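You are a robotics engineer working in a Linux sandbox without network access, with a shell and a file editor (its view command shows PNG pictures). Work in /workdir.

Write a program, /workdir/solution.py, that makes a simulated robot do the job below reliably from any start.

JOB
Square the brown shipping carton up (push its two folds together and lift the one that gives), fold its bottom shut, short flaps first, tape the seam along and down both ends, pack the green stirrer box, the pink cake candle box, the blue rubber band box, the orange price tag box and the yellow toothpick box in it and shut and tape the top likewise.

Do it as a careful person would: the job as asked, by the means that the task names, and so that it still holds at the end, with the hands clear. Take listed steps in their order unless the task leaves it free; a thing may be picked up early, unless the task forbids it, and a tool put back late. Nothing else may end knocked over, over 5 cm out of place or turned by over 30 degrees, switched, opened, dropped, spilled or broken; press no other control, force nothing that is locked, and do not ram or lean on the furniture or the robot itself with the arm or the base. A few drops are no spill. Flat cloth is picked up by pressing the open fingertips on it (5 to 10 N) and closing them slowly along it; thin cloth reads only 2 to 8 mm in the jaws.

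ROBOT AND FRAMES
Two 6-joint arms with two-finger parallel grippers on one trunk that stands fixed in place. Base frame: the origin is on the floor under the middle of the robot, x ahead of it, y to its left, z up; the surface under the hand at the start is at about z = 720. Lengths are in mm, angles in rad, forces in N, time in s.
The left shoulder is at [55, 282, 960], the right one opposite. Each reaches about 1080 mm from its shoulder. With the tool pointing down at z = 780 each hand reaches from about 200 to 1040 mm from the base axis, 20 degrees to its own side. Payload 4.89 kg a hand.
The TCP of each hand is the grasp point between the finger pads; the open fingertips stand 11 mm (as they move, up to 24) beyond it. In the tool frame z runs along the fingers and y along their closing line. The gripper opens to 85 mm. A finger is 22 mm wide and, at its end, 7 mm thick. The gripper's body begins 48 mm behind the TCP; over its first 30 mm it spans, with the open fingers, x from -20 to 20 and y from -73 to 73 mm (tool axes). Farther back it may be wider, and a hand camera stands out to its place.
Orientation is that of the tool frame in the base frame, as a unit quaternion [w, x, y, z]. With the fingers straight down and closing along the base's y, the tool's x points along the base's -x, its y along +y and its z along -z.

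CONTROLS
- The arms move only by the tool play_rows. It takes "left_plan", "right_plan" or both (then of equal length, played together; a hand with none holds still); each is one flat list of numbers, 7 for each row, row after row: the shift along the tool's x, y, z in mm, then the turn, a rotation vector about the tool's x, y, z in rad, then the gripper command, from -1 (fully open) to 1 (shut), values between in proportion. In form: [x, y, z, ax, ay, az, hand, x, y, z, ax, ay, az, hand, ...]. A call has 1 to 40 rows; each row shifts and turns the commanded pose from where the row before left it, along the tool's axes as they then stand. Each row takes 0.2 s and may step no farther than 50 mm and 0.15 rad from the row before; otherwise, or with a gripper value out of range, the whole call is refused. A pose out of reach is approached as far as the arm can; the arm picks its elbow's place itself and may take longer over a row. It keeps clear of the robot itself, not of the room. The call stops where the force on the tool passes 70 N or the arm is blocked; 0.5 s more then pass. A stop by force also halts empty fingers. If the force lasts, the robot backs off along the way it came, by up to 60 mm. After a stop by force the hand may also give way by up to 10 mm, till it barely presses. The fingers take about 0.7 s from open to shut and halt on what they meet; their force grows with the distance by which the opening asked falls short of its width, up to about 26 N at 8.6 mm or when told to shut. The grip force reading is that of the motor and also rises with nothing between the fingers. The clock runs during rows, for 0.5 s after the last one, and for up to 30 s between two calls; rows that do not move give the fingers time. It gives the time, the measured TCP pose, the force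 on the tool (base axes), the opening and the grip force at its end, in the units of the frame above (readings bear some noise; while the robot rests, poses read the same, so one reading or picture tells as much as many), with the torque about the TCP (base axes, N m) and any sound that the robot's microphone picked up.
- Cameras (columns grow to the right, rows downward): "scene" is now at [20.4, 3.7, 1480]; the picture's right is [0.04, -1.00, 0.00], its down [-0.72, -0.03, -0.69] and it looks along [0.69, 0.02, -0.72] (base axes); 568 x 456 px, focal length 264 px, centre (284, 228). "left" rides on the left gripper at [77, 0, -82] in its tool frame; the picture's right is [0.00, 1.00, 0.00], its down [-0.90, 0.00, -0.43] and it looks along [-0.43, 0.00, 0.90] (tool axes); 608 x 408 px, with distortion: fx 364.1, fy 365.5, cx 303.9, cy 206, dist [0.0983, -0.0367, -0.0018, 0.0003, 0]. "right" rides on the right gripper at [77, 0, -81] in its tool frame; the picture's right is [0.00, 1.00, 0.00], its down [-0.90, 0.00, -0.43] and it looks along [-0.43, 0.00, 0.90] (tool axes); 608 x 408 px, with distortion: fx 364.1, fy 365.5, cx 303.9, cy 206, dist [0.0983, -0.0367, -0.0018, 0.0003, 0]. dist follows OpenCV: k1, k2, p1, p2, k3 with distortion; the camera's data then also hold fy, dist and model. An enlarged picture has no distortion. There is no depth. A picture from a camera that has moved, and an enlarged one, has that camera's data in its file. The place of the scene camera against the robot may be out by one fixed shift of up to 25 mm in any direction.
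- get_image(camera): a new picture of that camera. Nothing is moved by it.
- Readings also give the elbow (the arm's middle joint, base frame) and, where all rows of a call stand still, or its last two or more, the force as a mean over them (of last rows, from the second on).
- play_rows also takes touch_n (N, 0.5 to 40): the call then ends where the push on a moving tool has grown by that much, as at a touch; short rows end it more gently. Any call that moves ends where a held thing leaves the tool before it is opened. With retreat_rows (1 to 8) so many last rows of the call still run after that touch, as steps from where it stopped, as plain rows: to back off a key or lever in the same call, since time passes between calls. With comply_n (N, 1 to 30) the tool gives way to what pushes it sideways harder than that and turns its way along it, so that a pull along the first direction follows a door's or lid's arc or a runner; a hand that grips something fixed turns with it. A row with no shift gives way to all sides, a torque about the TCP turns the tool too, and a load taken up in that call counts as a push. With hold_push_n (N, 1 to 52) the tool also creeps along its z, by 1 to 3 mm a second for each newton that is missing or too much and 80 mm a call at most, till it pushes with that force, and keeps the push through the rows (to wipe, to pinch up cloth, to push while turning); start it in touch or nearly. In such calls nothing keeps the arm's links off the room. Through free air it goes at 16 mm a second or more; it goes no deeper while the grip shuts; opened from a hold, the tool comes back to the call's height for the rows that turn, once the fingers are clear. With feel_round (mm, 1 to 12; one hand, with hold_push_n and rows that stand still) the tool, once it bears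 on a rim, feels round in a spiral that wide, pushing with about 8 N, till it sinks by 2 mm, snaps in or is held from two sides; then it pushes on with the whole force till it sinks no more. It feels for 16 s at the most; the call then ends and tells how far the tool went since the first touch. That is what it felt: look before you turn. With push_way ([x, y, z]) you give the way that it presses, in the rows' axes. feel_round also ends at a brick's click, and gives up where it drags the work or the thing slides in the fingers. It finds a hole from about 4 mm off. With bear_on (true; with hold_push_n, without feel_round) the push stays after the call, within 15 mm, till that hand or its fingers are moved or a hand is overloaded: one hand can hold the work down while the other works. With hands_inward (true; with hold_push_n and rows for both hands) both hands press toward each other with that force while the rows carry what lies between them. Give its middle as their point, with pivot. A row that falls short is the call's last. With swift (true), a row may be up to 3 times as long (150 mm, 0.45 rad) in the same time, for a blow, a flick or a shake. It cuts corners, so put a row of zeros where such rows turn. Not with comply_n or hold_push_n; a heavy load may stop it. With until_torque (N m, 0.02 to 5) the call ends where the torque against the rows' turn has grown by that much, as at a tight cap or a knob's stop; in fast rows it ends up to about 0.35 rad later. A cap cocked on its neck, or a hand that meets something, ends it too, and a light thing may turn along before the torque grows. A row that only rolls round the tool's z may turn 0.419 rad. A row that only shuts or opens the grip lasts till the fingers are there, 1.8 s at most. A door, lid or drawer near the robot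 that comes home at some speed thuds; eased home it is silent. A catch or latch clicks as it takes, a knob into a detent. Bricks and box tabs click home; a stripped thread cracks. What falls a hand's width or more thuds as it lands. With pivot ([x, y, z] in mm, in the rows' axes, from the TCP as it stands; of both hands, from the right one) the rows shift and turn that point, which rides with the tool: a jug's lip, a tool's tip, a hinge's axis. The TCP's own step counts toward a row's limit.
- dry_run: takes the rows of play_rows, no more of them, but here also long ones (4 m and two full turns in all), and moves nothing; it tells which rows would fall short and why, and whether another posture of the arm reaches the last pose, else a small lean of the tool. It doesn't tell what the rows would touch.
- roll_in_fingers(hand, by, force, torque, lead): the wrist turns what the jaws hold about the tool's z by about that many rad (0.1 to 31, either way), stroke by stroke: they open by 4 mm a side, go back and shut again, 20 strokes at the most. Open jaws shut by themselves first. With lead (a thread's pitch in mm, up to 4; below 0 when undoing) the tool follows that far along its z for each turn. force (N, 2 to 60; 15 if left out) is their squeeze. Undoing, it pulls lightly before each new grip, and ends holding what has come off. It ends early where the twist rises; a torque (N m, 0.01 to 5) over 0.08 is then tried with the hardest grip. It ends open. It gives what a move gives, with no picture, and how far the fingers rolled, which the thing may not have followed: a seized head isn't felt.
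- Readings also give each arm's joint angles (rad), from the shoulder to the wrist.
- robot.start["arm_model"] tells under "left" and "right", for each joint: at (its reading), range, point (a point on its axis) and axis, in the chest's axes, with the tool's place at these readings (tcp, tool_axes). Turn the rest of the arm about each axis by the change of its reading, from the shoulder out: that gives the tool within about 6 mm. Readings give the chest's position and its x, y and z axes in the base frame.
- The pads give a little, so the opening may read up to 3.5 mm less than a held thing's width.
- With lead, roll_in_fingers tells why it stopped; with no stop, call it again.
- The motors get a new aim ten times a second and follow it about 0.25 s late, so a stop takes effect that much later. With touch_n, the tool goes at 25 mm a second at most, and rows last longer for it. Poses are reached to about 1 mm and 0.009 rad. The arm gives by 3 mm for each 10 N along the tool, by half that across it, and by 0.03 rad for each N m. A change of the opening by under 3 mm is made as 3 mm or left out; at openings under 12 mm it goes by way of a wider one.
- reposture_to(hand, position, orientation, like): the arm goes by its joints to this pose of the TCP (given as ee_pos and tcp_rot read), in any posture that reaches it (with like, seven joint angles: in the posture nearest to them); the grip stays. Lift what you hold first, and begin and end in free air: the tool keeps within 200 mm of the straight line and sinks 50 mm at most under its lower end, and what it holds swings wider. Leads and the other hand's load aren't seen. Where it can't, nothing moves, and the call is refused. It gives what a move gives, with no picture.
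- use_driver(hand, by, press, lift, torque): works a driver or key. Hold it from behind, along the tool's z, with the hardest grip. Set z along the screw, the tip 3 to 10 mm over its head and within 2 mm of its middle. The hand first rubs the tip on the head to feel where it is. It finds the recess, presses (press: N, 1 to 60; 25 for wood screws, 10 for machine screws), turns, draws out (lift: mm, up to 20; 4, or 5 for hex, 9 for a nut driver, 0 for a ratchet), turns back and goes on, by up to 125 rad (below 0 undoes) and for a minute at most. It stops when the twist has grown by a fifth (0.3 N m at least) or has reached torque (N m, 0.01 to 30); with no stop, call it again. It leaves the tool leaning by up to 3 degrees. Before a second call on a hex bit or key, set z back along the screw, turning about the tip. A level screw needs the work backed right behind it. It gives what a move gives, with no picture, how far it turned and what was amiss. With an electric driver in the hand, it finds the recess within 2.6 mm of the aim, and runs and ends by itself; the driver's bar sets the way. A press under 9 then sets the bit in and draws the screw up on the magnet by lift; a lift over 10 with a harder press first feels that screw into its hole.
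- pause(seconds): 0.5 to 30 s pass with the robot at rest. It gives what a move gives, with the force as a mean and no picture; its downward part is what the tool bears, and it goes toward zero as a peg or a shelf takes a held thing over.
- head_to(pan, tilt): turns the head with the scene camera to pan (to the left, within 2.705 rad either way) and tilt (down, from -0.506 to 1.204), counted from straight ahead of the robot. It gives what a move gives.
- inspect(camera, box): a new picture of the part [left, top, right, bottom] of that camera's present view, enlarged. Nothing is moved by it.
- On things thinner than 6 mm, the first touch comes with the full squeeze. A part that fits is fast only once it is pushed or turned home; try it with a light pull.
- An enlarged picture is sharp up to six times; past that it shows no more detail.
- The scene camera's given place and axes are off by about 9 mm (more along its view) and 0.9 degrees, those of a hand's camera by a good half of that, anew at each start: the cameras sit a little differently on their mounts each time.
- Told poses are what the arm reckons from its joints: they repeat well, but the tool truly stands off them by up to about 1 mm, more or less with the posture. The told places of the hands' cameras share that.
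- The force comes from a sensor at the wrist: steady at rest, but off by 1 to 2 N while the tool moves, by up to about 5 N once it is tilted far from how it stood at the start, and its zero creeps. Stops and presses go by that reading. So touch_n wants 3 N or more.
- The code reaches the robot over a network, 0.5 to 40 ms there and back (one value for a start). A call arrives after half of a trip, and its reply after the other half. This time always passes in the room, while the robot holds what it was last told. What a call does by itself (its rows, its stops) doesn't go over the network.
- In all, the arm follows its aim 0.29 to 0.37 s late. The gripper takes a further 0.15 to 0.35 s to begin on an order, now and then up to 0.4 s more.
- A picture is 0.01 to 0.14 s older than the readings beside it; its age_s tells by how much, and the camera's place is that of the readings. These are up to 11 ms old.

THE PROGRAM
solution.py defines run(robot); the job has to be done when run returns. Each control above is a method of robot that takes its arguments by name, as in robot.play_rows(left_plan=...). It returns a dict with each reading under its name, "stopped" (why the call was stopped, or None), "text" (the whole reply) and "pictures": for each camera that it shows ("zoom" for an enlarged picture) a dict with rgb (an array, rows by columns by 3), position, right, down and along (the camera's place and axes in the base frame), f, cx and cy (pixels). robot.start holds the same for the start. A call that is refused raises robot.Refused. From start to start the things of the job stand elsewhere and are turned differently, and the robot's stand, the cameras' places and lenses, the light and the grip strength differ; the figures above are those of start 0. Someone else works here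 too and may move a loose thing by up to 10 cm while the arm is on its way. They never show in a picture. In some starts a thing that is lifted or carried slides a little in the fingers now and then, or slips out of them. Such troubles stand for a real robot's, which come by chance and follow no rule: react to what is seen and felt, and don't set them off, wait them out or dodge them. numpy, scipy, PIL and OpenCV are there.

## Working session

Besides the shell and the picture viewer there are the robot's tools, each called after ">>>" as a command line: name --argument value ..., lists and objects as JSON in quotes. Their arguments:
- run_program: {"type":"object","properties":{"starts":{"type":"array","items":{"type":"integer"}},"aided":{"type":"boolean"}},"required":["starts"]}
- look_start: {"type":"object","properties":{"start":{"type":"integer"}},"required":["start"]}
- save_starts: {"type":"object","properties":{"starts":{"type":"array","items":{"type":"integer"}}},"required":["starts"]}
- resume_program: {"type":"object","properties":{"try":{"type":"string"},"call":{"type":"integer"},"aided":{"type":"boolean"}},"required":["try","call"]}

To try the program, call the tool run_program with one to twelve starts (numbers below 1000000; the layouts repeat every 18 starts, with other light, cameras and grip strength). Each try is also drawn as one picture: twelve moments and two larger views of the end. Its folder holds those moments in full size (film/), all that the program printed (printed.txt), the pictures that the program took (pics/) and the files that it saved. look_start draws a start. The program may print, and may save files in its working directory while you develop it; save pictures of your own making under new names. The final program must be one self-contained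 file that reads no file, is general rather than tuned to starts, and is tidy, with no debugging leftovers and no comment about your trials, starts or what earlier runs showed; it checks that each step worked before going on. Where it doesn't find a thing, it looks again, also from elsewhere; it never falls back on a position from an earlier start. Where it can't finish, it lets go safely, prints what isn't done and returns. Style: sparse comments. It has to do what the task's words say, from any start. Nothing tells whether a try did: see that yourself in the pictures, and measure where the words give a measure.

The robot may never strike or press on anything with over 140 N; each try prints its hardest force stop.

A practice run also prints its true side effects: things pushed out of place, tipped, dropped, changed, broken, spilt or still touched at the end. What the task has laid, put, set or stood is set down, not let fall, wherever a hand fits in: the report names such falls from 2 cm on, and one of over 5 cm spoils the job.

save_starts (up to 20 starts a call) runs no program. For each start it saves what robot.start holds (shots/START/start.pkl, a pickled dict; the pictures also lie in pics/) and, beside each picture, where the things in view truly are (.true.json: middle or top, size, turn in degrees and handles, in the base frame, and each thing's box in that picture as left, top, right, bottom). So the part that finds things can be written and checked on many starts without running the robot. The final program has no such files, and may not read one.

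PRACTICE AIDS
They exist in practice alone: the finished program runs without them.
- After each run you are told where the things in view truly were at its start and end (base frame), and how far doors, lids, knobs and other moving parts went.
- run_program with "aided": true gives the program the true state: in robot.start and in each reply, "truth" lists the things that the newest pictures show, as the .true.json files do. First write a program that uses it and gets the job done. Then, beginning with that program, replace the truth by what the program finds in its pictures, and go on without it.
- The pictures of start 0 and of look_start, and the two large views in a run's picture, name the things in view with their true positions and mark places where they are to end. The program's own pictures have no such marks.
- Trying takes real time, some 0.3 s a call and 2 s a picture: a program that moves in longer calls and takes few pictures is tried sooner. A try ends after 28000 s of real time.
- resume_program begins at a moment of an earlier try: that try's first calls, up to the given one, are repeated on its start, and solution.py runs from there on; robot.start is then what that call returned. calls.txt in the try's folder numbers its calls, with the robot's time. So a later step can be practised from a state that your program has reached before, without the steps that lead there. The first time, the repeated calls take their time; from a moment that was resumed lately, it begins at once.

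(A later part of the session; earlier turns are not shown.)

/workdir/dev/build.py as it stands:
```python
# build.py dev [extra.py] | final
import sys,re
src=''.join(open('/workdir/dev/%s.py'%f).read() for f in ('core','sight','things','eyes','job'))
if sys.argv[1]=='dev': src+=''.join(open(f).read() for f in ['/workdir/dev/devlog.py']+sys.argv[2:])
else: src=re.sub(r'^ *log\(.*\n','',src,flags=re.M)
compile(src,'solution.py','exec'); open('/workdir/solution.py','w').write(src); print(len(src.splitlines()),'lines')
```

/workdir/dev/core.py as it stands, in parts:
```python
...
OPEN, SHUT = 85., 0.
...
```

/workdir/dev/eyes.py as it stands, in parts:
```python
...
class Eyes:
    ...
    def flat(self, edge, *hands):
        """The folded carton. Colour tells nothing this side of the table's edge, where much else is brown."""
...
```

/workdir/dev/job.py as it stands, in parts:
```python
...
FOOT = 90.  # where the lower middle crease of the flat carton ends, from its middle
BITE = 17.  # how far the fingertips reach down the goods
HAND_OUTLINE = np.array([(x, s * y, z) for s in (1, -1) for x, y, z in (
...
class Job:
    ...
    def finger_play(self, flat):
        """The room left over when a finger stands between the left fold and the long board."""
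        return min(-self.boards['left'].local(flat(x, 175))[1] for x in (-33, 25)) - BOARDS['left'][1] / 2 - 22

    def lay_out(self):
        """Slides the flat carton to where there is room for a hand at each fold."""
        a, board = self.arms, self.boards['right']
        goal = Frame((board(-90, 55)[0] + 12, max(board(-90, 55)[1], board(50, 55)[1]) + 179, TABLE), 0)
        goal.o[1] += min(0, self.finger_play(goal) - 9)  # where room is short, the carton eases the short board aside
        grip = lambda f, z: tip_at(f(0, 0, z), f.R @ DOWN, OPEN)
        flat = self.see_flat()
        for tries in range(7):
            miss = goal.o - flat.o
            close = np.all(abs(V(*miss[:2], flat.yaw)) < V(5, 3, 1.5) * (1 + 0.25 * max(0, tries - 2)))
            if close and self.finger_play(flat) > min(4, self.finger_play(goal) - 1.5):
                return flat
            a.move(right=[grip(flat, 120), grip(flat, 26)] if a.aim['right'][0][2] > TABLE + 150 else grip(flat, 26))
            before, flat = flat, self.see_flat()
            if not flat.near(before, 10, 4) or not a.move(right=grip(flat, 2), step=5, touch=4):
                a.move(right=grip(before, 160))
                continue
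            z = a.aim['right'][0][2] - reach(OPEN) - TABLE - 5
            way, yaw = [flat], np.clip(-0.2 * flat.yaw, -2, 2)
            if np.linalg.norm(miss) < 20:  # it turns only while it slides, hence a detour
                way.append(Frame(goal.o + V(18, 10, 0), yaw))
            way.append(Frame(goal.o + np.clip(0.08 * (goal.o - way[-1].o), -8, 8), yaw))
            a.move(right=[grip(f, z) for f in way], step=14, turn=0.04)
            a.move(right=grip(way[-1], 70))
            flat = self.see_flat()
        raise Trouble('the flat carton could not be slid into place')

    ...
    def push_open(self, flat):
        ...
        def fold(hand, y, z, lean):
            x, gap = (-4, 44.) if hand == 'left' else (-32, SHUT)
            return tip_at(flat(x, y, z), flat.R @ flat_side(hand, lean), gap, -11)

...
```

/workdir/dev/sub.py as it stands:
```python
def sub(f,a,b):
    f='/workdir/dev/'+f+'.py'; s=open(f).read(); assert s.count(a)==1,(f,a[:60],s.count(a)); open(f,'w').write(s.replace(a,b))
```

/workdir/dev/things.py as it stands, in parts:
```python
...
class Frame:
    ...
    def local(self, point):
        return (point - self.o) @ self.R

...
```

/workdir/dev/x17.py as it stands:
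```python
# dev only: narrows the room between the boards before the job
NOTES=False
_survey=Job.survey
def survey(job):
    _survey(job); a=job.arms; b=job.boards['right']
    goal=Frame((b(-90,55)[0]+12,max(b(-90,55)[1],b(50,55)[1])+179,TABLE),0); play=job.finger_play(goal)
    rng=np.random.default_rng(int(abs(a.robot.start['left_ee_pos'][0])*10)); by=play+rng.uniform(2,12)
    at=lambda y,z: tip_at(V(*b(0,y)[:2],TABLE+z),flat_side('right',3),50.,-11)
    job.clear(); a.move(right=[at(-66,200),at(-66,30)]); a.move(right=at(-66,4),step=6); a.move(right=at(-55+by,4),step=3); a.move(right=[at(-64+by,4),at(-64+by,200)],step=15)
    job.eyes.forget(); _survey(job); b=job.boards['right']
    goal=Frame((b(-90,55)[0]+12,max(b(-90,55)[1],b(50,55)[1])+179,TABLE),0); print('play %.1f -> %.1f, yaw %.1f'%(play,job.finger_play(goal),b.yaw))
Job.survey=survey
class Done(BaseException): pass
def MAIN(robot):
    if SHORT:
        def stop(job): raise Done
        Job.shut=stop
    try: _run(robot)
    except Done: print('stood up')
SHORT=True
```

```bash
cd /workdir && cat > /tmp/ed.py <<'E'
exec(open('/workdir/dev/sub.py').read())
sub('job','''            if close and self.finger_play(flat) > min(4, self.finger_play(goal) - 1.5):
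''','''            if close and self.finger_play(flat) > 4 and board.local(flat(PUSH_AT, -194))[0] < -108:
''')
sub('job','''(-4, 44.) if hand == 'left' else (-32, SHUT)''','''(-4, 44.) if hand == 'left' else (PUSH_AT, SHUT)''')
sub('job','''BITE = 17.''','''PUSH_AT = -37.  # where along the right fold the finger stands, this side of the short board
BITE = 17.''')
E
python3 /tmp/ed.py && sed -i 's/^SHORT=True/SHORT=False/' dev/x17.py && python3 dev/build.py dev dev/x17.py
```

```text
1746 lines
```

>>> run_program --starts '[8025,8014,8032,8034,8015,8010,8013,8021]' --aided true

```text
start 8025: the program ran to its end; ended at 667 s after 424 calls; force stops 0; side effects: none; picture: runs/081_start8025/film.png
truly, at the start (base frame, mm): brown shipping carton middle [762.0, -97.0, 722.0], turned -96.0 degrees; green stirrer box middle [609.0, 152.0, 747.0], turned -104.0 degrees; brown shipping carton inside top [718.0, -93.0, 793.0], turned -96.0 degrees; pink cake candle box middle [707.0, 113.0, 745.0], turned -88.0 degrees; blue rubber band box middle [745.0, -402.0, 749.0], turned -95.0 degrees; orange price tag box middle [789.0, 110.0, 746.0], turned -95.0 degrees; yellow toothpick box middle [655.0, -398.0, 747.0], turned -89.0 degrees; long goods board middle [747.0, 112.0, 730.0], turned -92.0 degrees; rubber ball middle [872.0, 107.0, 754.0], turned -92.0 degrees; brown shipping carton back bottom flap middle [662.0, -228.0, 731.0], turned to 0.0 degrees (shut 90.0, open 0.0); short goods board middle [703.0, -401.0, 726.0], turned -92.0 degrees; brown shipping carton back wall middle [748.0, -237.0, 731.0], turned to 178.0 degrees (shut 90.0, open 0.0); brown shipping carton front bottom flap middle [677.0, -89.0, 722.0], turned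 to 0.0 degrees (shut 90.0, open 0.0); brown shipping carton left bottom flap middle [684.0, -54.0, 728.0], turned to 0.0 degrees (shut 90.0, open 0.0); brown shipping carton back top flap middle [834.0, -245.0, 731.0], turned to 0.0 degrees (shut 90.0, open 0.0); brown shipping carton left wall middle [766.0, -62.0, 728.0], turned to 2.0 degrees (shut 90.0, open 0.0)
truly, at the end (base frame, mm): brown shipping carton middle [694.0, -47.0, 772.0], turned -4.0 degrees; green stirrer box middle [740.0, -122.0, 742.0], turned -94.0 degrees; brown shipping carton front top flap middle [692.0, -82.0, 823.0], turned to 90.3 degrees (shut 90.0, open 0.0); long goods board middle [747.0, 112.0, 730.0], turned -92.0 degrees; red tape gun middle [769.0, -588.0, 749.0], turned -6.0 degrees; brown shipping carton left top flap middle [621.0, -112.0, 819.0], turned to 90.0 degrees (shut 90.0, open 0.0); brown shipping carton right top flap middle [763.0, -125.0, 819.0], turned to 90.0 degrees (shut 90.0, open 0.0); rubber ball middle [872.0, 107.0, 754.0], turned -92.0 degrees; brown shipping carton back top flap middle [693.0, -155.0, 823.0], turned to 90.2 degrees (shut 90.0, open 0.0); brown shipping carton front bottom flap middle [692.0, -82.0, 722.0], turned to 90.0 degrees (shut 90.0, open 0.0); brown shipping carton left wall middle [586.0, -111.0, 772.0], turned to 87.3 degrees (shut 90.0, open 0.0); brown shipping carton right wall middle [799.0, -126.0, 772.0], turned to 87.3 degrees (shut 90.0, open 0.0); short goods board middle [703.0, -395.0, 726.0], turned -90.0 degrees; brown shipping carton left bottom flap middle [621.0, -112.0, 725.0], turned to 89.7 degrees (shut 90.0, open 0.0); brown shipping carton back wall middle [690.0, -190.0, 772.0], turned to 92.7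 degrees (shut 90.0, open 0.0)
truly, parts that move: brown shipping carton back bottom flap turns from 90 (shut) to 0 (open) degrees: 0 at the start, 0 to 90.4 on the way, 90 at the end; brown shipping carton back wall turns from 90 (shut) to 0 (open) degrees: 178 at the start, 45.4 to 178 on the way, 92.7 at the end; brown shipping carton front bottom flap turns from 90 (shut) to 0 (open) degrees: 0 at the start, 0 to 90.3 on the way, 90 at the end; brown shipping carton left bottom flap turns from 90 (shut) to 0 (open) degrees: 0 at the start, 0 to 94.3 on the way, 89.7 at the end; brown shipping carton back top flap turns from 90 (shut) to 0 (open) degrees: 0 at the start, -96.2 to 90.3 on the way, 90.2 at the end; brown shipping carton left wall turns from 90 (shut) to 0 (open) degrees: 2 at the start, 2 to 134.6 on the way, 87.3 at the end; brown shipping carton right bottom flap turns from 90 (shut) to 0 (open) degrees: -0 at the start, -0 to 91.3 on the way, 89.7 at the end; brown shipping carton right wall turns from 90 (shut) to 0 (open) degrees: 2 at the start, 2 to 134.6 on the way, 87.3 at the end
play 6.8 -> -3.1, yaw -1.8
The carton is packed, shut and taped.

start 8014: the program ran to its end; ended at 677 s after 439 calls; force stops 0; side effects: none; picture: runs/081_start8014/film.png
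truly, at the start (base frame, mm): green stirrer box middle [709.0, 123.0, 747.0], turned -94.0 degrees; brown shipping carton inside top [805.0, -96.0, 793.0], turned -93.0 degrees; pink cake candle box middle [794.0, 120.0, 745.0], turned -88.0 degrees; blue rubber band box middle [828.0, -400.0, 749.0], turned -95.0 degrees; orange price tag box middle [875.0, 71.0, 746.0], turned -115.0 degrees; yellow toothpick box middle [739.0, -396.0, 747.0], turned -89.0 degrees; short goods board middle [787.0, -398.0, 726.0], turned -92.0 degrees; brown shipping carton right bottom flap middle [756.0, -269.0, 724.0], turned to -0.0 degrees (shut 90.0, open 0.0); brown shipping carton back bottom flap middle [754.0, -234.0, 731.0], turned to 0.0 degrees (shut 90.0, open 0.0); brown shipping carton back wall middle [841.0, -239.0, 731.0], turned to 178.0 degrees (shut 90.0, open 0.0); long goods board middle [834.0, 118.0, 730.0], turned -92.0 degrees; red tape gun middle [849.0, -576.0, 749.0], turned 4.0 degrees; brown shipping carton front bottom flap middle [763.0, -94.0, 722.0], turned to 0.0 degrees (shut 90.0, open 0.0); brown shipping carton left bottom flap middle [769.0, -59.0, 728.0], turned to 0.0 degrees (shut 90.0, open 0.0)
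truly, at the end (base frame, mm): brown shipping carton middle [753.0, -45.0, 772.0], turned -3.0 degrees; green stirrer box middle [803.0, -119.0, 742.0], turned -92.0 degrees; brown shipping carton front top flap middle [752.0, -80.0, 823.0], turned to 90.3 degrees (shut 90.0, open 0.0); long goods board middle [834.0, 118.0, 730.0], turned -92.0 degrees; red tape gun middle [855.0, -587.0, 749.0], turned -8.0 degrees; brown shipping carton left top flap middle [682.0, -112.0, 819.0], turned to 90.0 degrees (shut 90.0, open 0.0); brown shipping carton right top flap middle [824.0, -121.0, 819.0], turned to 90.0 degrees (shut 90.0, open 0.0); brown shipping carton back top flap middle [755.0, -153.0, 823.0], turned to 90.2 degrees (shut 90.0, open 0.0); brown shipping carton front bottom flap middle [752.0, -80.0, 722.0], turned to 90.0 degrees (shut 90.0, open 0.0); rubber ball middle [959.0, 114.0, 754.0], turned -92.0 degrees; brown shipping carton left wall middle [646.0, -112.0, 772.0], turned to 87.3 degrees (shut 90.0, open 0.0); brown shipping carton right wall middle [860.0, -121.0, 772.0], turned to 87.3 degrees (shut 90.0, open 0.0); short goods board middle [785.0, -388.0, 726.0], turned -88.0 degrees; brown shipping carton left bottom flap middle [682.0, -112.0, 725.0], turned to 89.7 degrees (shut 90.0, open 0.0); brown shipping carton back wall middle [753.0, -189.0, 772.0], turned to 92.7 degrees (shut 90.0, open 0.0)
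truly, parts that move: brown shipping carton right bottom flap turns from 90 (shut) to 0 (open) degrees: -0 at the start, -0 to 90.9 on the way, 89.7 at the end; brown shipping carton back bottom flap turns from 90 (shut) to 0 (open) degrees: 0 at the start, 0 to 90.4 on the way, 90 at the end; brown shipping carton back wall turns from 90 (shut) to 0 (open) degrees: 178 at the start, 45.1 to 178 on the way, 92.7 at the end; brown shipping carton front bottom flap turns from 90 (shut) to 0 (open) degrees: 0 at the start, 0 to 90.3 on the way, 90 at the end; brown shipping carton left bottom flap turns from 90 (shut) to 0 (open) degrees: 0 at the start, 0 to 90.9 on the way, 89.7 at the end; brown shipping carton left wall turns from 90 (shut) to 0 (open) degrees: 2 at the start, 2 to 134.9 on the way, 87.3 at the end; brown shipping carton back top flap turns from 90 (shut) to 0 (open) degrees: 0 at the start, -95.1 to 90.3 on the way, 90.2 at the end; brown shipping carton right wall turns from 90 (shut) to 0 (open) degrees: 2 at the start, 2 to 89.2 on the way, 87.3 at the end
play 10.6 -> -8.8, yaw -1.4
The carton is packed, shut and taped.

start 8032: the program ran to its end; ended at 661 s after 415 calls; force stops 0; side effects: none; picture: runs/081_start8032/film.png
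truly, at the start (base frame, mm): brown shipping carton middle [849.0, -99.0, 722.0], turned -93.0 degrees; green stirrer box middle [709.0, 123.0, 747.0], turned -94.0 degrees; brown shipping carton inside top [805.0, -96.0, 793.0], turned -93.0 degrees; pink cake candle box middle [794.0, 120.0, 745.0], turned -88.0 degrees; blue rubber band box middle [828.0, -400.0, 749.0], turned -95.0 degrees; orange price tag box middle [875.0, 71.0, 746.0], turned -115.0 degrees; yellow toothpick box middle [739.0, -396.0, 747.0], turned -89.0 degrees; brown shipping carton back bottom flap middle [754.0, -234.0, 731.0], turned to 0.0 degrees (shut 90.0, open 0.0); brown shipping carton right bottom flap middle [756.0, -269.0, 724.0], turned to -0.0 degrees (shut 90.0, open 0.0); short goods board middle [787.0, -398.0, 726.0], turned -92.0 degrees; brown shipping carton back wall middle [841.0, -239.0, 731.0], turned to 178.0 degrees (shut 90.0, open 0.0); brown shipping carton front bottom flap middle [763.0, -94.0, 722.0], turned to 0.0 degrees (shut 90.0, open 0.0); brown shipping carton left bottom flap middle [769.0, -59.0, 728.0], turned to 0.0 degrees (shut 90.0, open 0.0); brown shipping carton back top flap middle [927.0, -244.0, 731.0], turned to 0.0 degrees (shut 90.0, open 0.0); brown shipping carton left wall middle [851.0, -64.0, 728.0], turned to 2.0 degrees (shut 90.0, open 0.0); long goods board middle [834.0, 118.0, 730.0], turned -92.0 degrees
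truly, at the end (base frame, mm): brown shipping carton middle [753.0, -45.0, 772.0], turned -3.0 degrees; green stirrer box middle [801.0, -119.0, 742.0], turned -93.0 degrees; brown shipping carton front top flap middle [751.0, -81.0, 823.0], turned to 90.3 degrees (shut 90.0, open 0.0); long goods board middle [834.0, 118.0, 730.0], turned -92.0 degrees; red tape gun middle [855.0, -587.0, 749.0], turned -7.0 degrees; brown shipping carton left top flap middle [681.0, -111.0, 819.0], turned to 90.0 degrees (shut 90.0, open 0.0); brown shipping carton right top flap middle [823.0, -122.0, 819.0], turned to 90.0 degrees (shut 90.0, open 0.0); brown shipping carton back top flap middle [753.0, -153.0, 823.0], turned to 90.2 degrees (shut 90.0, open 0.0); brown shipping carton front bottom flap middle [751.0, -81.0, 722.0], turned to 90.0 degrees (shut 90.0, open 0.0); rubber ball middle [959.0, 114.0, 754.0], turned -92.0 degrees; brown shipping carton left wall middle [645.0, -111.0, 772.0], turned to 87.3 degrees (shut 90.0, open 0.0); brown shipping carton right wall middle [859.0, -123.0, 772.0], turned to 87.3 degrees (shut 90.0, open 0.0); short goods board middle [787.0, -389.0, 726.0], turned -89.0 degrees; brown shipping carton back wall middle [751.0, -189.0, 772.0], turned to 92.7 degrees (shut 90.0, open 0.0)
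truly, parts that move: brown shipping carton back bottom flap turns from 90 (shut) to 0 (open) degrees: 0 at the start, 0 to 90.4 on the way, 90 at the end; brown shipping carton right bottom flap turns from 90 (shut) to 0 (open) degrees: -0 at the start, -0 to 91.2 on the way, 89.7 at the end; brown shipping carton back wall turns from 90 (shut) to 0 (open) degrees: 178 at the start, 45.9 to 178 on the way, 92.7 at the end; brown shipping carton front bottom flap turns from 90 (shut) to 0 (open) degrees: 0 at the start, 0 to 90.3 on the way, 90 at the end; brown shipping carton left bottom flap turns from 90 (shut) to 0 (open) degrees: 0 at the start, 0 to 93.6 on the way, 89.7 at the end; brown shipping carton back top flap turns from 90 (shut) to 0 (open) degrees: 0 at the start, -96.1 to 90.3 on the way, 90.2 at the end; brown shipping carton left wall turns from 90 (shut) to 0 (open) degrees: 2 at the start, 2 to 134.2 on the way, 87.3 at the end; brown shipping carton right top flap turns from 90 (shut) to 0 (open) degrees: -0 at the start, -0 to 90.8 on the way, 90 at the end
play 10.4 -> -3.7, yaw -1.9
The carton is packed, shut and taped.

start 8034: the program ran to its end; ended at 642 s after 418 calls; force stops 0; side effects: none; picture: runs/081_start8034/film.png
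truly, at the start (base frame, mm): brown shipping carton middle [703.0, -7.0, 722.0], turned -96.0 degrees; green stirrer box middle [615.0, 234.0, 747.0], turned 109.0 degrees; brown shipping carton inside top [659.0, -2.0, 793.0], turned -96.0 degrees; pink cake candle box middle [697.0, 256.0, 745.0], turned -86.0 degrees; blue rubber band box middle [747.0, -319.0, 749.0], turned -90.0 degrees; orange price tag box middle [774.0, 188.0, 746.0], turned 87.0 degrees; yellow toothpick box middle [657.0, -324.0, 747.0], turned -84.0 degrees; long goods board middle [752.0, 211.0, 730.0], turned -86.0 degrees; brown shipping carton back bottom flap middle [601.0, -136.0, 731.0], turned to 0.0 degrees (shut 90.0, open 0.0); brown shipping carton back wall middle [687.0, -146.0, 731.0], turned to 178.0 degrees (shut 90.0, open 0.0); brown shipping carton left bottom flap middle [625.0, 37.0, 728.0], turned to 0.0 degrees (shut 90.0, open 0.0); short goods board middle [705.0, -321.0, 726.0], turned -87.0 degrees; brown shipping carton back top flap middle [773.0, -156.0, 731.0], turned to 0.0 degrees (shut 90.0, open 0.0); rubber ball middle [877.0, 219.0, 754.0], turned -86.0 degrees; brown shipping carton left wall middle [707.0, 28.0, 728.0], turned to 2.0 degrees (shut 90.0, open 0.0); brown shipping carton front bottom flap middle [617.0, 3.0, 722.0], turned to 0.0 degrees (shut 90.0, open 0.0)
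truly, at the end (base frame, mm): brown shipping carton middle [695.0, 17.0, 772.0], turned -4.0 degrees; brown shipping carton front top flap middle [693.0, -19.0, 823.0], turned to 90.3 degrees (shut 90.0, open 0.0); long goods board middle [752.0, 211.0, 730.0], turned -86.0 degrees; red tape gun middle [768.0, -490.0, 749.0], turned -6.0 degrees; brown shipping carton left top flap middle [623.0, -49.0, 819.0], turned to 90.0 degrees (shut 90.0, open 0.0); brown shipping carton right top flap middle [764.0, -61.0, 819.0], turned to 90.0 degrees (shut 90.0, open 0.0); brown shipping carton back top flap middle [694.0, -91.0, 823.0], turned to 90.2 degrees (shut 90.0, open 0.0); rubber ball middle [877.0, 219.0, 754.0], turned -86.0 degrees; brown shipping carton left wall middle [587.0, -48.0, 772.0], turned to 87.3 degrees (shut 90.0, open 0.0); short goods board middle [705.0, -308.0, 726.0], turned -87.0 degrees; brown shipping carton right wall middle [800.0, -62.0, 772.0], turned to 87.3 degrees (shut 90.0, open 0.0); brown shipping carton left bottom flap middle [623.0, -49.0, 725.0], turned to 89.7 degrees (shut 90.0, open 0.0); brown shipping carton back wall middle [692.0, -127.0, 772.0], turned to 92.7 degrees (shut 90.0, open 0.0); shipping carton leaflet middle [996.0, -116.0, 853.0], turned -85.0 degrees
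truly, parts that move: brown shipping carton back bottom flap turns from 90 (shut) to 0 (open) degrees: 0 at the start, 0 to 90.4 on the way, 90 at the end; brown shipping carton back wall turns from 90 (shut) to 0 (open) degrees: 178 at the start, 45.3 to 178 on the way, 92.7 at the end; brown shipping carton left bottom flap turns from 90 (shut) to 0 (open) degrees: 0 at the start, 0 to 91.1 on the way, 89.7 at the end; brown shipping carton back top flap turns from 90 (shut) to 0 (open) degrees: 0 at the start, -95.6 to 90.3 on the way, 90.2 at the end; brown shipping carton left wall turns from 90 (shut) to 0 (open) degrees: 2 at the start, 2 to 134.7 on the way, 87.3 at the end; brown shipping carton front bottom flap turns from 90 (shut) to 0 (open) degrees: 0 at the start, 0 to 90.3 on the way, 90 at the end; brown shipping carton right bottom flap turns from 90 (shut) to 0 (open) degrees: -0 at the start, -0 to 90.8 on the way, 89.7 at the end; brown shipping carton right wall turns from 90 (shut) to 0 (open) degrees: 2 at the start, 2 to 134.7 on the way, 87.3 at the end
play 14.2 -> -5.8, yaw -0.3
The carton is packed, shut and taped.

start 8015: the program ran to its end; ended at 660 s after 429 calls; force stops 0; side effects: none; picture: runs/081_start8015/film.png
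truly, at the start (base frame, mm): brown shipping carton middle [754.0, 24.0, 722.0], turned -88.0 degrees; green stirrer box middle [675.0, 222.0, 747.0], turned -92.0 degrees; brown shipping carton inside top [710.0, 22.0, 793.0], turned -88.0 degrees; pink cake candle box middle [760.0, 222.0, 745.0], turned -86.0 degrees; blue rubber band box middle [753.0, -305.0, 749.0], turned -96.0 degrees; orange price tag box middle [842.0, 222.0, 746.0], turned -93.0 degrees; yellow toothpick box middle [663.0, -301.0, 747.0], turned -90.0 degrees; long goods board middle [800.0, 222.0, 730.0], turned -90.0 degrees; brown shipping carton back bottom flap middle [672.0, -119.0, 731.0], turned to 0.0 degrees (shut 90.0, open 0.0); short goods board middle [711.0, -303.0, 726.0], turned -93.0 degrees; brown shipping carton back wall middle [759.0, -116.0, 731.0], turned to 178.0 degrees (shut 90.0, open 0.0); brown shipping carton left bottom flap middle [671.0, 56.0, 728.0], turned to 0.0 degrees (shut 90.0, open 0.0); rubber ball middle [925.0, 222.0, 754.0], turned -90.0 degrees; brown shipping carton left wall middle [753.0, 59.0, 728.0], turned to 2.0 degrees (shut 90.0, open 0.0); brown shipping carton front bottom flap middle [668.0, 21.0, 722.0], turned to 0.0 degrees (shut 90.0, open 0.0); brown shipping carton back top flap middle [845.0, -113.0, 731.0], turned to 0.0 degrees (shut 90.0, open 0.0)
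truly, at the end (base frame, mm): brown shipping carton middle [709.0, 38.0, 772.0], turned -4.0 degrees; brown shipping carton front top flap middle [706.0, 2.0, 823.0], turned to 90.3 degrees (shut 90.0, open 0.0); red tape gun middle [816.0, -486.0, 749.0], turned -5.0 degrees; long goods board middle [800.0, 222.0, 730.0], turned -90.0 degrees; brown shipping carton left top flap middle [636.0, -28.0, 819.0], turned to 90.0 degrees (shut 90.0, open 0.0); brown shipping carton right top flap middle [778.0, -40.0, 819.0], turned to 90.0 degrees (shut 90.0, open 0.0); brown shipping carton back top flap middle [708.0, -70.0, 823.0], turned to 90.1 degrees (shut 90.0, open 0.0); brown shipping carton front bottom flap middle [706.0, 2.0, 722.0], turned to 90.0 degrees (shut 90.0, open 0.0); brown shipping carton left wall middle [601.0, -27.0, 772.0], turned to 87.3 degrees (shut 90.0, open 0.0); rubber ball middle [925.0, 222.0, 754.0], turned -90.0 degrees; brown shipping carton right wall middle [814.0, -41.0, 772.0], turned to 87.3 degrees (shut 90.0, open 0.0); brown shipping carton left bottom flap middle [636.0, -28.0, 725.0], turned to 89.7 degrees (shut 90.0, open 0.0); short goods board middle [708.0, -284.0, 726.0], turned -86.0 degrees; brown shipping carton back wall middle [706.0, -106.0, 772.0], turned to 92.7 degrees (shut 90.0, open 0.0)
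truly, parts that move: brown shipping carton back bottom flap turns from 90 (shut) to 0 (open) degrees: 0 at the start, 0 to 90.4 on the way, 90 at the end; brown shipping carton back wall turns from 90 (shut) to 0 (open) degrees: 178 at the start, 45 to 178 on the way, 92.7 at the end; brown shipping carton left bottom flap turns from 90 (shut) to 0 (open) degrees: 0 at the start, 0 to 92.6 on the way, 89.7 at the end; brown shipping carton left wall turns from 90 (shut) to 0 (open) degrees: 2 at the start, 2 to 135 on the way, 87.3 at the end; brown shipping carton front bottom flap turns from 90 (shut) to 0 (open) degrees: 0 at the start, -1.5 to 90.3 on the way, 90 at the end; brown shipping carton back top flap turns from 90 (shut) to 0 (open) degrees: 0 at the start, -96.7 to 90.3 on the way, 90.1 at the end; brown shipping carton right bottom flap turns from 90 (shut) to 0 (open) degrees: -0 at the start, -0 to 91.5 on the way, 89.7 at the end; brown shipping carton left top flap turns from 90 (shut) to 0 (open) degrees: 0 at the start, 0 to 90 on the way, 90 at the end
play 16.4 -> -7.9, yaw 0.2
The carton is packed, shut and taped.

start 8010: the program ran to its end; ended at 651 s after 411 calls; force stops 0; side effects: none; picture: runs/081_start8010/film.png
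truly, at the start (base frame, mm): brown shipping carton middle [739.0, 10.0, 722.0], turned -96.0 degrees; green stirrer box middle [625.0, 222.0, 747.0], turned -92.0 degrees; brown shipping carton inside top [695.0, 14.0, 793.0], turned -96.0 degrees; pink cake candle box middle [710.0, 222.0, 745.0], turned -86.0 degrees; blue rubber band box middle [755.0, -306.0, 749.0], turned -96.0 degrees; orange price tag box middle [792.0, 222.0, 746.0], turned -93.0 degrees; yellow toothpick box middle [665.0, -302.0, 747.0], turned -90.0 degrees; long goods board middle [750.0, 222.0, 730.0], turned -90.0 degrees; short goods board middle [713.0, -304.0, 726.0], turned -93.0 degrees; brown shipping carton right bottom flap middle [640.0, -156.0, 724.0], turned to -0.0 degrees (shut 90.0, open 0.0); brown shipping carton back bottom flap middle [640.0, -121.0, 731.0], turned to 0.0 degrees (shut 90.0, open 0.0); brown shipping carton right wall middle [722.0, -165.0, 724.0], turned to 2.0 degrees (shut 90.0, open 0.0); rubber ball middle [875.0, 222.0, 754.0], turned -90.0 degrees; brown shipping carton back wall middle [726.0, -129.0, 731.0], turned to 178.0 degrees (shut 90.0, open 0.0); brown shipping carton right top flap middle [804.0, -172.0, 724.0], turned to -0.0 degrees (shut 90.0, open 0.0); brown shipping carton left bottom flap middle [661.0, 53.0, 728.0], turned to 0.0 degrees (shut 90.0, open 0.0)
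truly, at the end (base frame, mm): brown shipping carton middle [692.0, 30.0, 772.0], turned -3.0 degrees; brown shipping carton front top flap middle [690.0, -6.0, 823.0], turned to 90.3 degrees (shut 90.0, open 0.0); long goods board middle [750.0, 222.0, 730.0], turned -90.0 degrees; red tape gun middle [766.0, -494.0, 749.0], turned -7.0 degrees; brown shipping carton left top flap middle [620.0, -37.0, 819.0], turned to 90.0 degrees (shut 90.0, open 0.0); brown shipping carton right top flap middle [762.0, -47.0, 819.0], turned to 90.0 degrees (shut 90.0, open 0.0); rubber ball middle [875.0, 222.0, 754.0], turned -90.0 degrees; brown shipping carton back top flap middle [693.0, -78.0, 823.0], turned to 90.2 degrees (shut 90.0, open 0.0); brown shipping carton left wall middle [584.0, -37.0, 772.0], turned to 87.3 degrees (shut 90.0, open 0.0); brown shipping carton right wall middle [798.0, -48.0, 772.0], turned to 87.3 degrees (shut 90.0, open 0.0); short goods board middle [713.0, -288.0, 726.0], turned -90.0 degrees; brown shipping carton back wall middle [691.0, -114.0, 772.0], turned to 92.7 degrees (shut 90.0, open 0.0)
truly, parts that move: brown shipping carton right bottom flap turns from 90 (shut) to 0 (open) degrees: -0 at the start, -0 to 92.1 on the way, 89.7 at the end; brown shipping carton back bottom flap turns from 90 (shut) to 0 (open) degrees: 0 at the start, 0 to 90.4 on the way, 90 at the end; brown shipping carton right wall turns from 90 (shut) to 0 (open) degrees: 2 at the start, 2 to 135 on the way, 87.3 at the end; brown shipping carton back wall turns from 90 (shut) to 0 (open) degrees: 178 at the start, 45 to 178 on the way, 92.7 at the end; brown shipping carton right top flap turns from 90 (shut) to 0 (open) degrees: -0 at the start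, -0 to 90.8 on the way, 90 at the end; brown shipping carton left bottom flap turns from 90 (shut) to 0 (open) degrees: 0 at the start, 0 to 93 on the way, 89.7 at the end; brown shipping carton left wall turns from 90 (shut) to 0 (open) degrees: 2 at the start, 2 to 135 on the way, 87.3 at the end; brown shipping carton front bottom flap turns from 90 (shut) to 0 (open) degrees: 0 at the start, 0 to 90.3 on the way, 90 at the end
play 17.9 -> 2.7, yaw -0.5
The carton is packed, shut and taped.

start 8013: the program ran to its end; ended at 680 s after 427 calls; force stops 0; side effects: none; picture: runs/081_start8013/film.png
truly, at the start (base frame, mm): brown shipping carton middle [736.0, 7.0, 722.0], turned -92.0 degrees; green stirrer box middle [618.0, 225.0, 747.0], turned -96.0 degrees; brown shipping carton inside top [691.0, 8.0, 793.0], turned -92.0 degrees; pink cake candle box middle [702.0, 219.0, 745.0], turned -90.0 degrees; blue rubber band box middle [711.0, -306.0, 749.0], turned -87.0 degrees; orange price tag box middle [809.0, 297.0, 744.0], turned -56.0 degrees; yellow toothpick box middle [622.0, -316.0, 747.0], turned -81.0 degrees; short goods board middle [670.0, -311.0, 726.0], turned -84.0 degrees; brown shipping carton right bottom flap middle [648.0, -166.0, 724.0], turned to -0.0 degrees (shut 90.0, open 0.0); brown shipping carton back bottom flap middle [645.0, -131.0, 731.0], turned to 0.0 degrees (shut 90.0, open 0.0); brown shipping carton right wall middle [730.0, -169.0, 724.0], turned to 2.0 degrees (shut 90.0, open 0.0); brown shipping carton back wall middle [731.0, -133.0, 731.0], turned to 178.0 degrees (shut 90.0, open 0.0); brown shipping carton right top flap middle [813.0, -171.0, 724.0], turned to -0.0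 degrees (shut 90.0, open 0.0); brown shipping carton back top flap middle [818.0, -136.0, 731.0], turned to 0.0 degrees (shut 90.0, open 0.0); red tape gun middle [753.0, -475.0, 749.0], turned 10.0 degrees; long goods board middle [742.0, 217.0, 730.0], turned -94.0 degrees
truly, at the end (base frame, mm): brown shipping carton middle [694.0, 32.0, 772.0], turned -5.0 degrees; brown shipping carton front top flap middle [691.0, -4.0, 823.0], turned to 90.3 degrees (shut 90.0, open 0.0); long goods board middle [742.0, 217.0, 730.0], turned -94.0 degrees; red tape gun middle [759.0, -489.0, 749.0], turned -5.0 degrees; brown shipping carton left top flap middle [620.0, -32.0, 819.0], turned to 90.0 degrees (shut 90.0, open 0.0); brown shipping carton right top flap middle [762.0, -47.0, 819.0], turned to 90.0 degrees (shut 90.0, open 0.0); rubber ball middle [867.0, 208.0, 754.0], turned -94.0 degrees; brown shipping carton back top flap middle [691.0, -76.0, 823.0], turned to 90.2 degrees (shut 90.0, open 0.0); brown shipping carton left wall middle [585.0, -31.0, 772.0], turned to 87.3 degrees (shut 90.0, open 0.0); brown shipping carton right wall middle [798.0, -49.0, 772.0], turned to 87.3 degrees (shut 90.0, open 0.0); short goods board middle [670.0, -285.0, 726.0], turned -89.0 degrees; brown shipping carton back wall middle [688.0, -112.0, 772.0], turned to 92.7 degrees (shut 90.0, open 0.0)
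truly, parts that move: brown shipping carton right bottom flap turns from 90 (shut) to 0 (open) degrees: -0 at the start, -0 to 91.4 on the way, 89.7 at the end; brown shipping carton back bottom flap turns from 90 (shut) to 0 (open) degrees: 0 at the start, 0 to 90.4 on the way, 90 at the end; brown shipping carton right wall turns from 90 (shut) to 0 (open) degrees: 2 at the start, 2 to 135 on the way, 87.3 at the end; brown shipping carton back wall turns from 90 (shut) to 0 (open) degrees: 178 at the start, 45 to 178 on the way, 92.7 at the end; brown shipping carton right top flap turns from 90 (shut) to 0 (open) degrees: -0 at the start, -0 to 90.2 on the way, 90 at the end; brown shipping carton back top flap turns from 90 (shut) to 0 (open) degrees: 0 at the start, -94.8 to 90.3 on the way, 90.2 at the end; brown shipping carton left bottom flap turns from 90 (shut) to 0 (open) degrees: 0 at the start, 0 to 90.9 on the way, 89.7 at the end; brown shipping carton left wall turns from 90 (shut) to 0 (open) degrees: 2 at the start, 2 to 135 on the way, 87.3 at the end
play 23.7 -> -1.3, yaw -0.4
The carton is packed, shut and taped.

start 8021: the program ran to its end; ended at 661 s after 420 calls; force stops 0; side effects: none; picture: runs/081_start8021/film.png
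truly, at the start (base frame, mm): brown shipping carton middle [780.0, 2.0, 722.0], turned -90.0 degrees; green stirrer box middle [672.0, 233.0, 747.0], turned -99.0 degrees; brown shipping carton inside top [735.0, 2.0, 793.0], turned -90.0 degrees; pink cake candle box middle [756.0, 223.0, 745.0], turned -93.0 degrees; blue rubber band box middle [810.0, -313.0, 749.0], turned -100.0 degrees; orange price tag box middle [861.0, 296.0, 744.0], turned -93.0 degrees; yellow toothpick box middle [721.0, -302.0, 747.0], turned -94.0 degrees; long goods board middle [796.0, 218.0, 730.0], turned -97.0 degrees; short goods board middle [768.0, -308.0, 726.0], turned -97.0 degrees; brown shipping carton right bottom flap middle [698.0, -173.0, 724.0], turned to -0.0 degrees (shut 90.0, open 0.0); brown shipping carton back bottom flap middle [694.0, -138.0, 731.0], turned to 0.0 degrees (shut 90.0, open 0.0); brown shipping carton right wall middle [780.0, -173.0, 724.0], turned to 2.0 degrees (shut 90.0, open 0.0); rubber ball middle [920.0, 204.0, 754.0], turned -97.0 degrees; brown shipping carton back wall middle [780.0, -138.0, 731.0], turned to 178.0 degrees (shut 90.0, open 0.0); brown shipping carton left bottom flap middle [698.0, 37.0, 728.0], turned to 0.0 degrees (shut 90.0, open 0.0); brown shipping carton right top flap middle [862.0, -173.0, 724.0], turned to -0.0 degrees (shut 90.0, open 0.0)
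truly, at the end (base frame, mm): brown shipping carton middle [705.0, 31.0, 772.0], turned -3.0 degrees; brown shipping carton front top flap middle [703.0, -5.0, 823.0], turned to 90.3 degrees (shut 90.0, open 0.0); red tape gun middle [814.0, -492.0, 749.0], turned -5.0 degrees; long goods board middle [796.0, 218.0, 730.0], turned -97.0 degrees; brown shipping carton left top flap middle [633.0, -35.0, 819.0], turned to 89.9 degrees (shut 90.0, open 0.0); brown shipping carton right top flap middle [775.0, -46.0, 819.0], turned to 89.9 degrees (shut 90.0, open 0.0); brown shipping carton back top flap middle [705.0, -77.0, 823.0], turned to 90.2 degrees (shut 90.0, open 0.0); brown shipping carton front bottom flap middle [703.0, -5.0, 722.0], turned to 90.0 degrees (shut 90.0, open 0.0); brown shipping carton left wall middle [597.0, -35.0, 772.0], turned to 87.3 degrees (shut 90.0, open 0.0); rubber ball middle [920.0, 204.0, 754.0], turned -97.0 degrees; brown shipping carton right wall middle [811.0, -47.0, 772.0], turned to 87.3 degrees (shut 90.0, open 0.0); brown shipping carton left bottom flap middle [633.0, -35.0, 725.0], turned to 89.7 degrees (shut 90.0, open 0.0); short goods board middle [768.0, -282.0, 726.0], turned -89.0 degrees; brown shipping carton back wall middle [703.0, -113.0, 772.0], turned to 92.7 degrees (shut 90.0, open 0.0)
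truly, parts that move: brown shipping carton right bottom flap turns from 90 (shut) to 0 (open) degrees: -0 at the start, -0 to 90.3 on the way, 89.7 at the end; brown shipping carton back bottom flap turns from 90 (shut) to 0 (open) degrees: 0 at the start, 0 to 90.4 on the way, 90 at the end; brown shipping carton right wall turns from 90 (shut) to 0 (open) degrees: 2 at the start, 2 to 90.9 on the way, 87.3 at the end; brown shipping carton back wall turns from 90 (shut) to 0 (open) degrees: 178 at the start, 45.6 to 178 on the way, 92.7 at the end; brown shipping carton left bottom flap turns from 90 (shut) to 0 (open) degrees: 0 at the start, 0 to 92.6 on the way, 89.7 at the end; brown shipping carton right top flap turns from 90 (shut) to 0 (open) degrees: -0 at the start, -0 to 91.4 on the way, 89.9 at the end; brown shipping carton left wall turns from 90 (shut) to 0 (open) degrees: 2 at the start, 2 to 134.4 on the way, 87.3 at the end; brown shipping carton front bottom flap turns from 90 (shut) to 0 (open) degrees: 0 at the start, 0 to 90.3 on the way, 90 at the end
play 16.8 -> 0.5, yaw -0.0
The carton is packed, shut and taped.
```

```bash
cd /workdir && python3 dev/build.py final && cp solution.py dev/old/final_f.py && wc solution.py && python3 -m py_compile solution.py && diff dev/old/final_e.py dev/old/final_f.py; grep -n "log(\|truth\|pickle\|open(" solution.py | head
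```

```text
1633 lines
 1633 10276 81167 solution.py
784a785
> PUSH_AT = -37.  # where along the right fold the finger stands, this side of the short board
913a915
>         goal.o[1] += min(0, self.finger_play(goal) - 9)  # where room is short, the carton eases the short board aside
919c921
<             if close and self.finger_play(flat) > min(4, self.finger_play(goal) - 1.5):
---
>             if close and self.finger_play(flat) > 4 and board.local(flat(PUSH_AT, -194))[0] < -108:
956c958
<             x, gap = (-4, 44.) if hand == 'left' else (-32, SHUT)
---
>             x, gap = (-4, 44.) if hand == 'left' else (PUSH_AT, SHUT)
198:        self.warmth = np.log((rgb[..., 0] + 0.015) / (rgb[..., 2] + 0.015))
941:            opened = self.push_open(flat)
953:    def push_open(self, flat):
```

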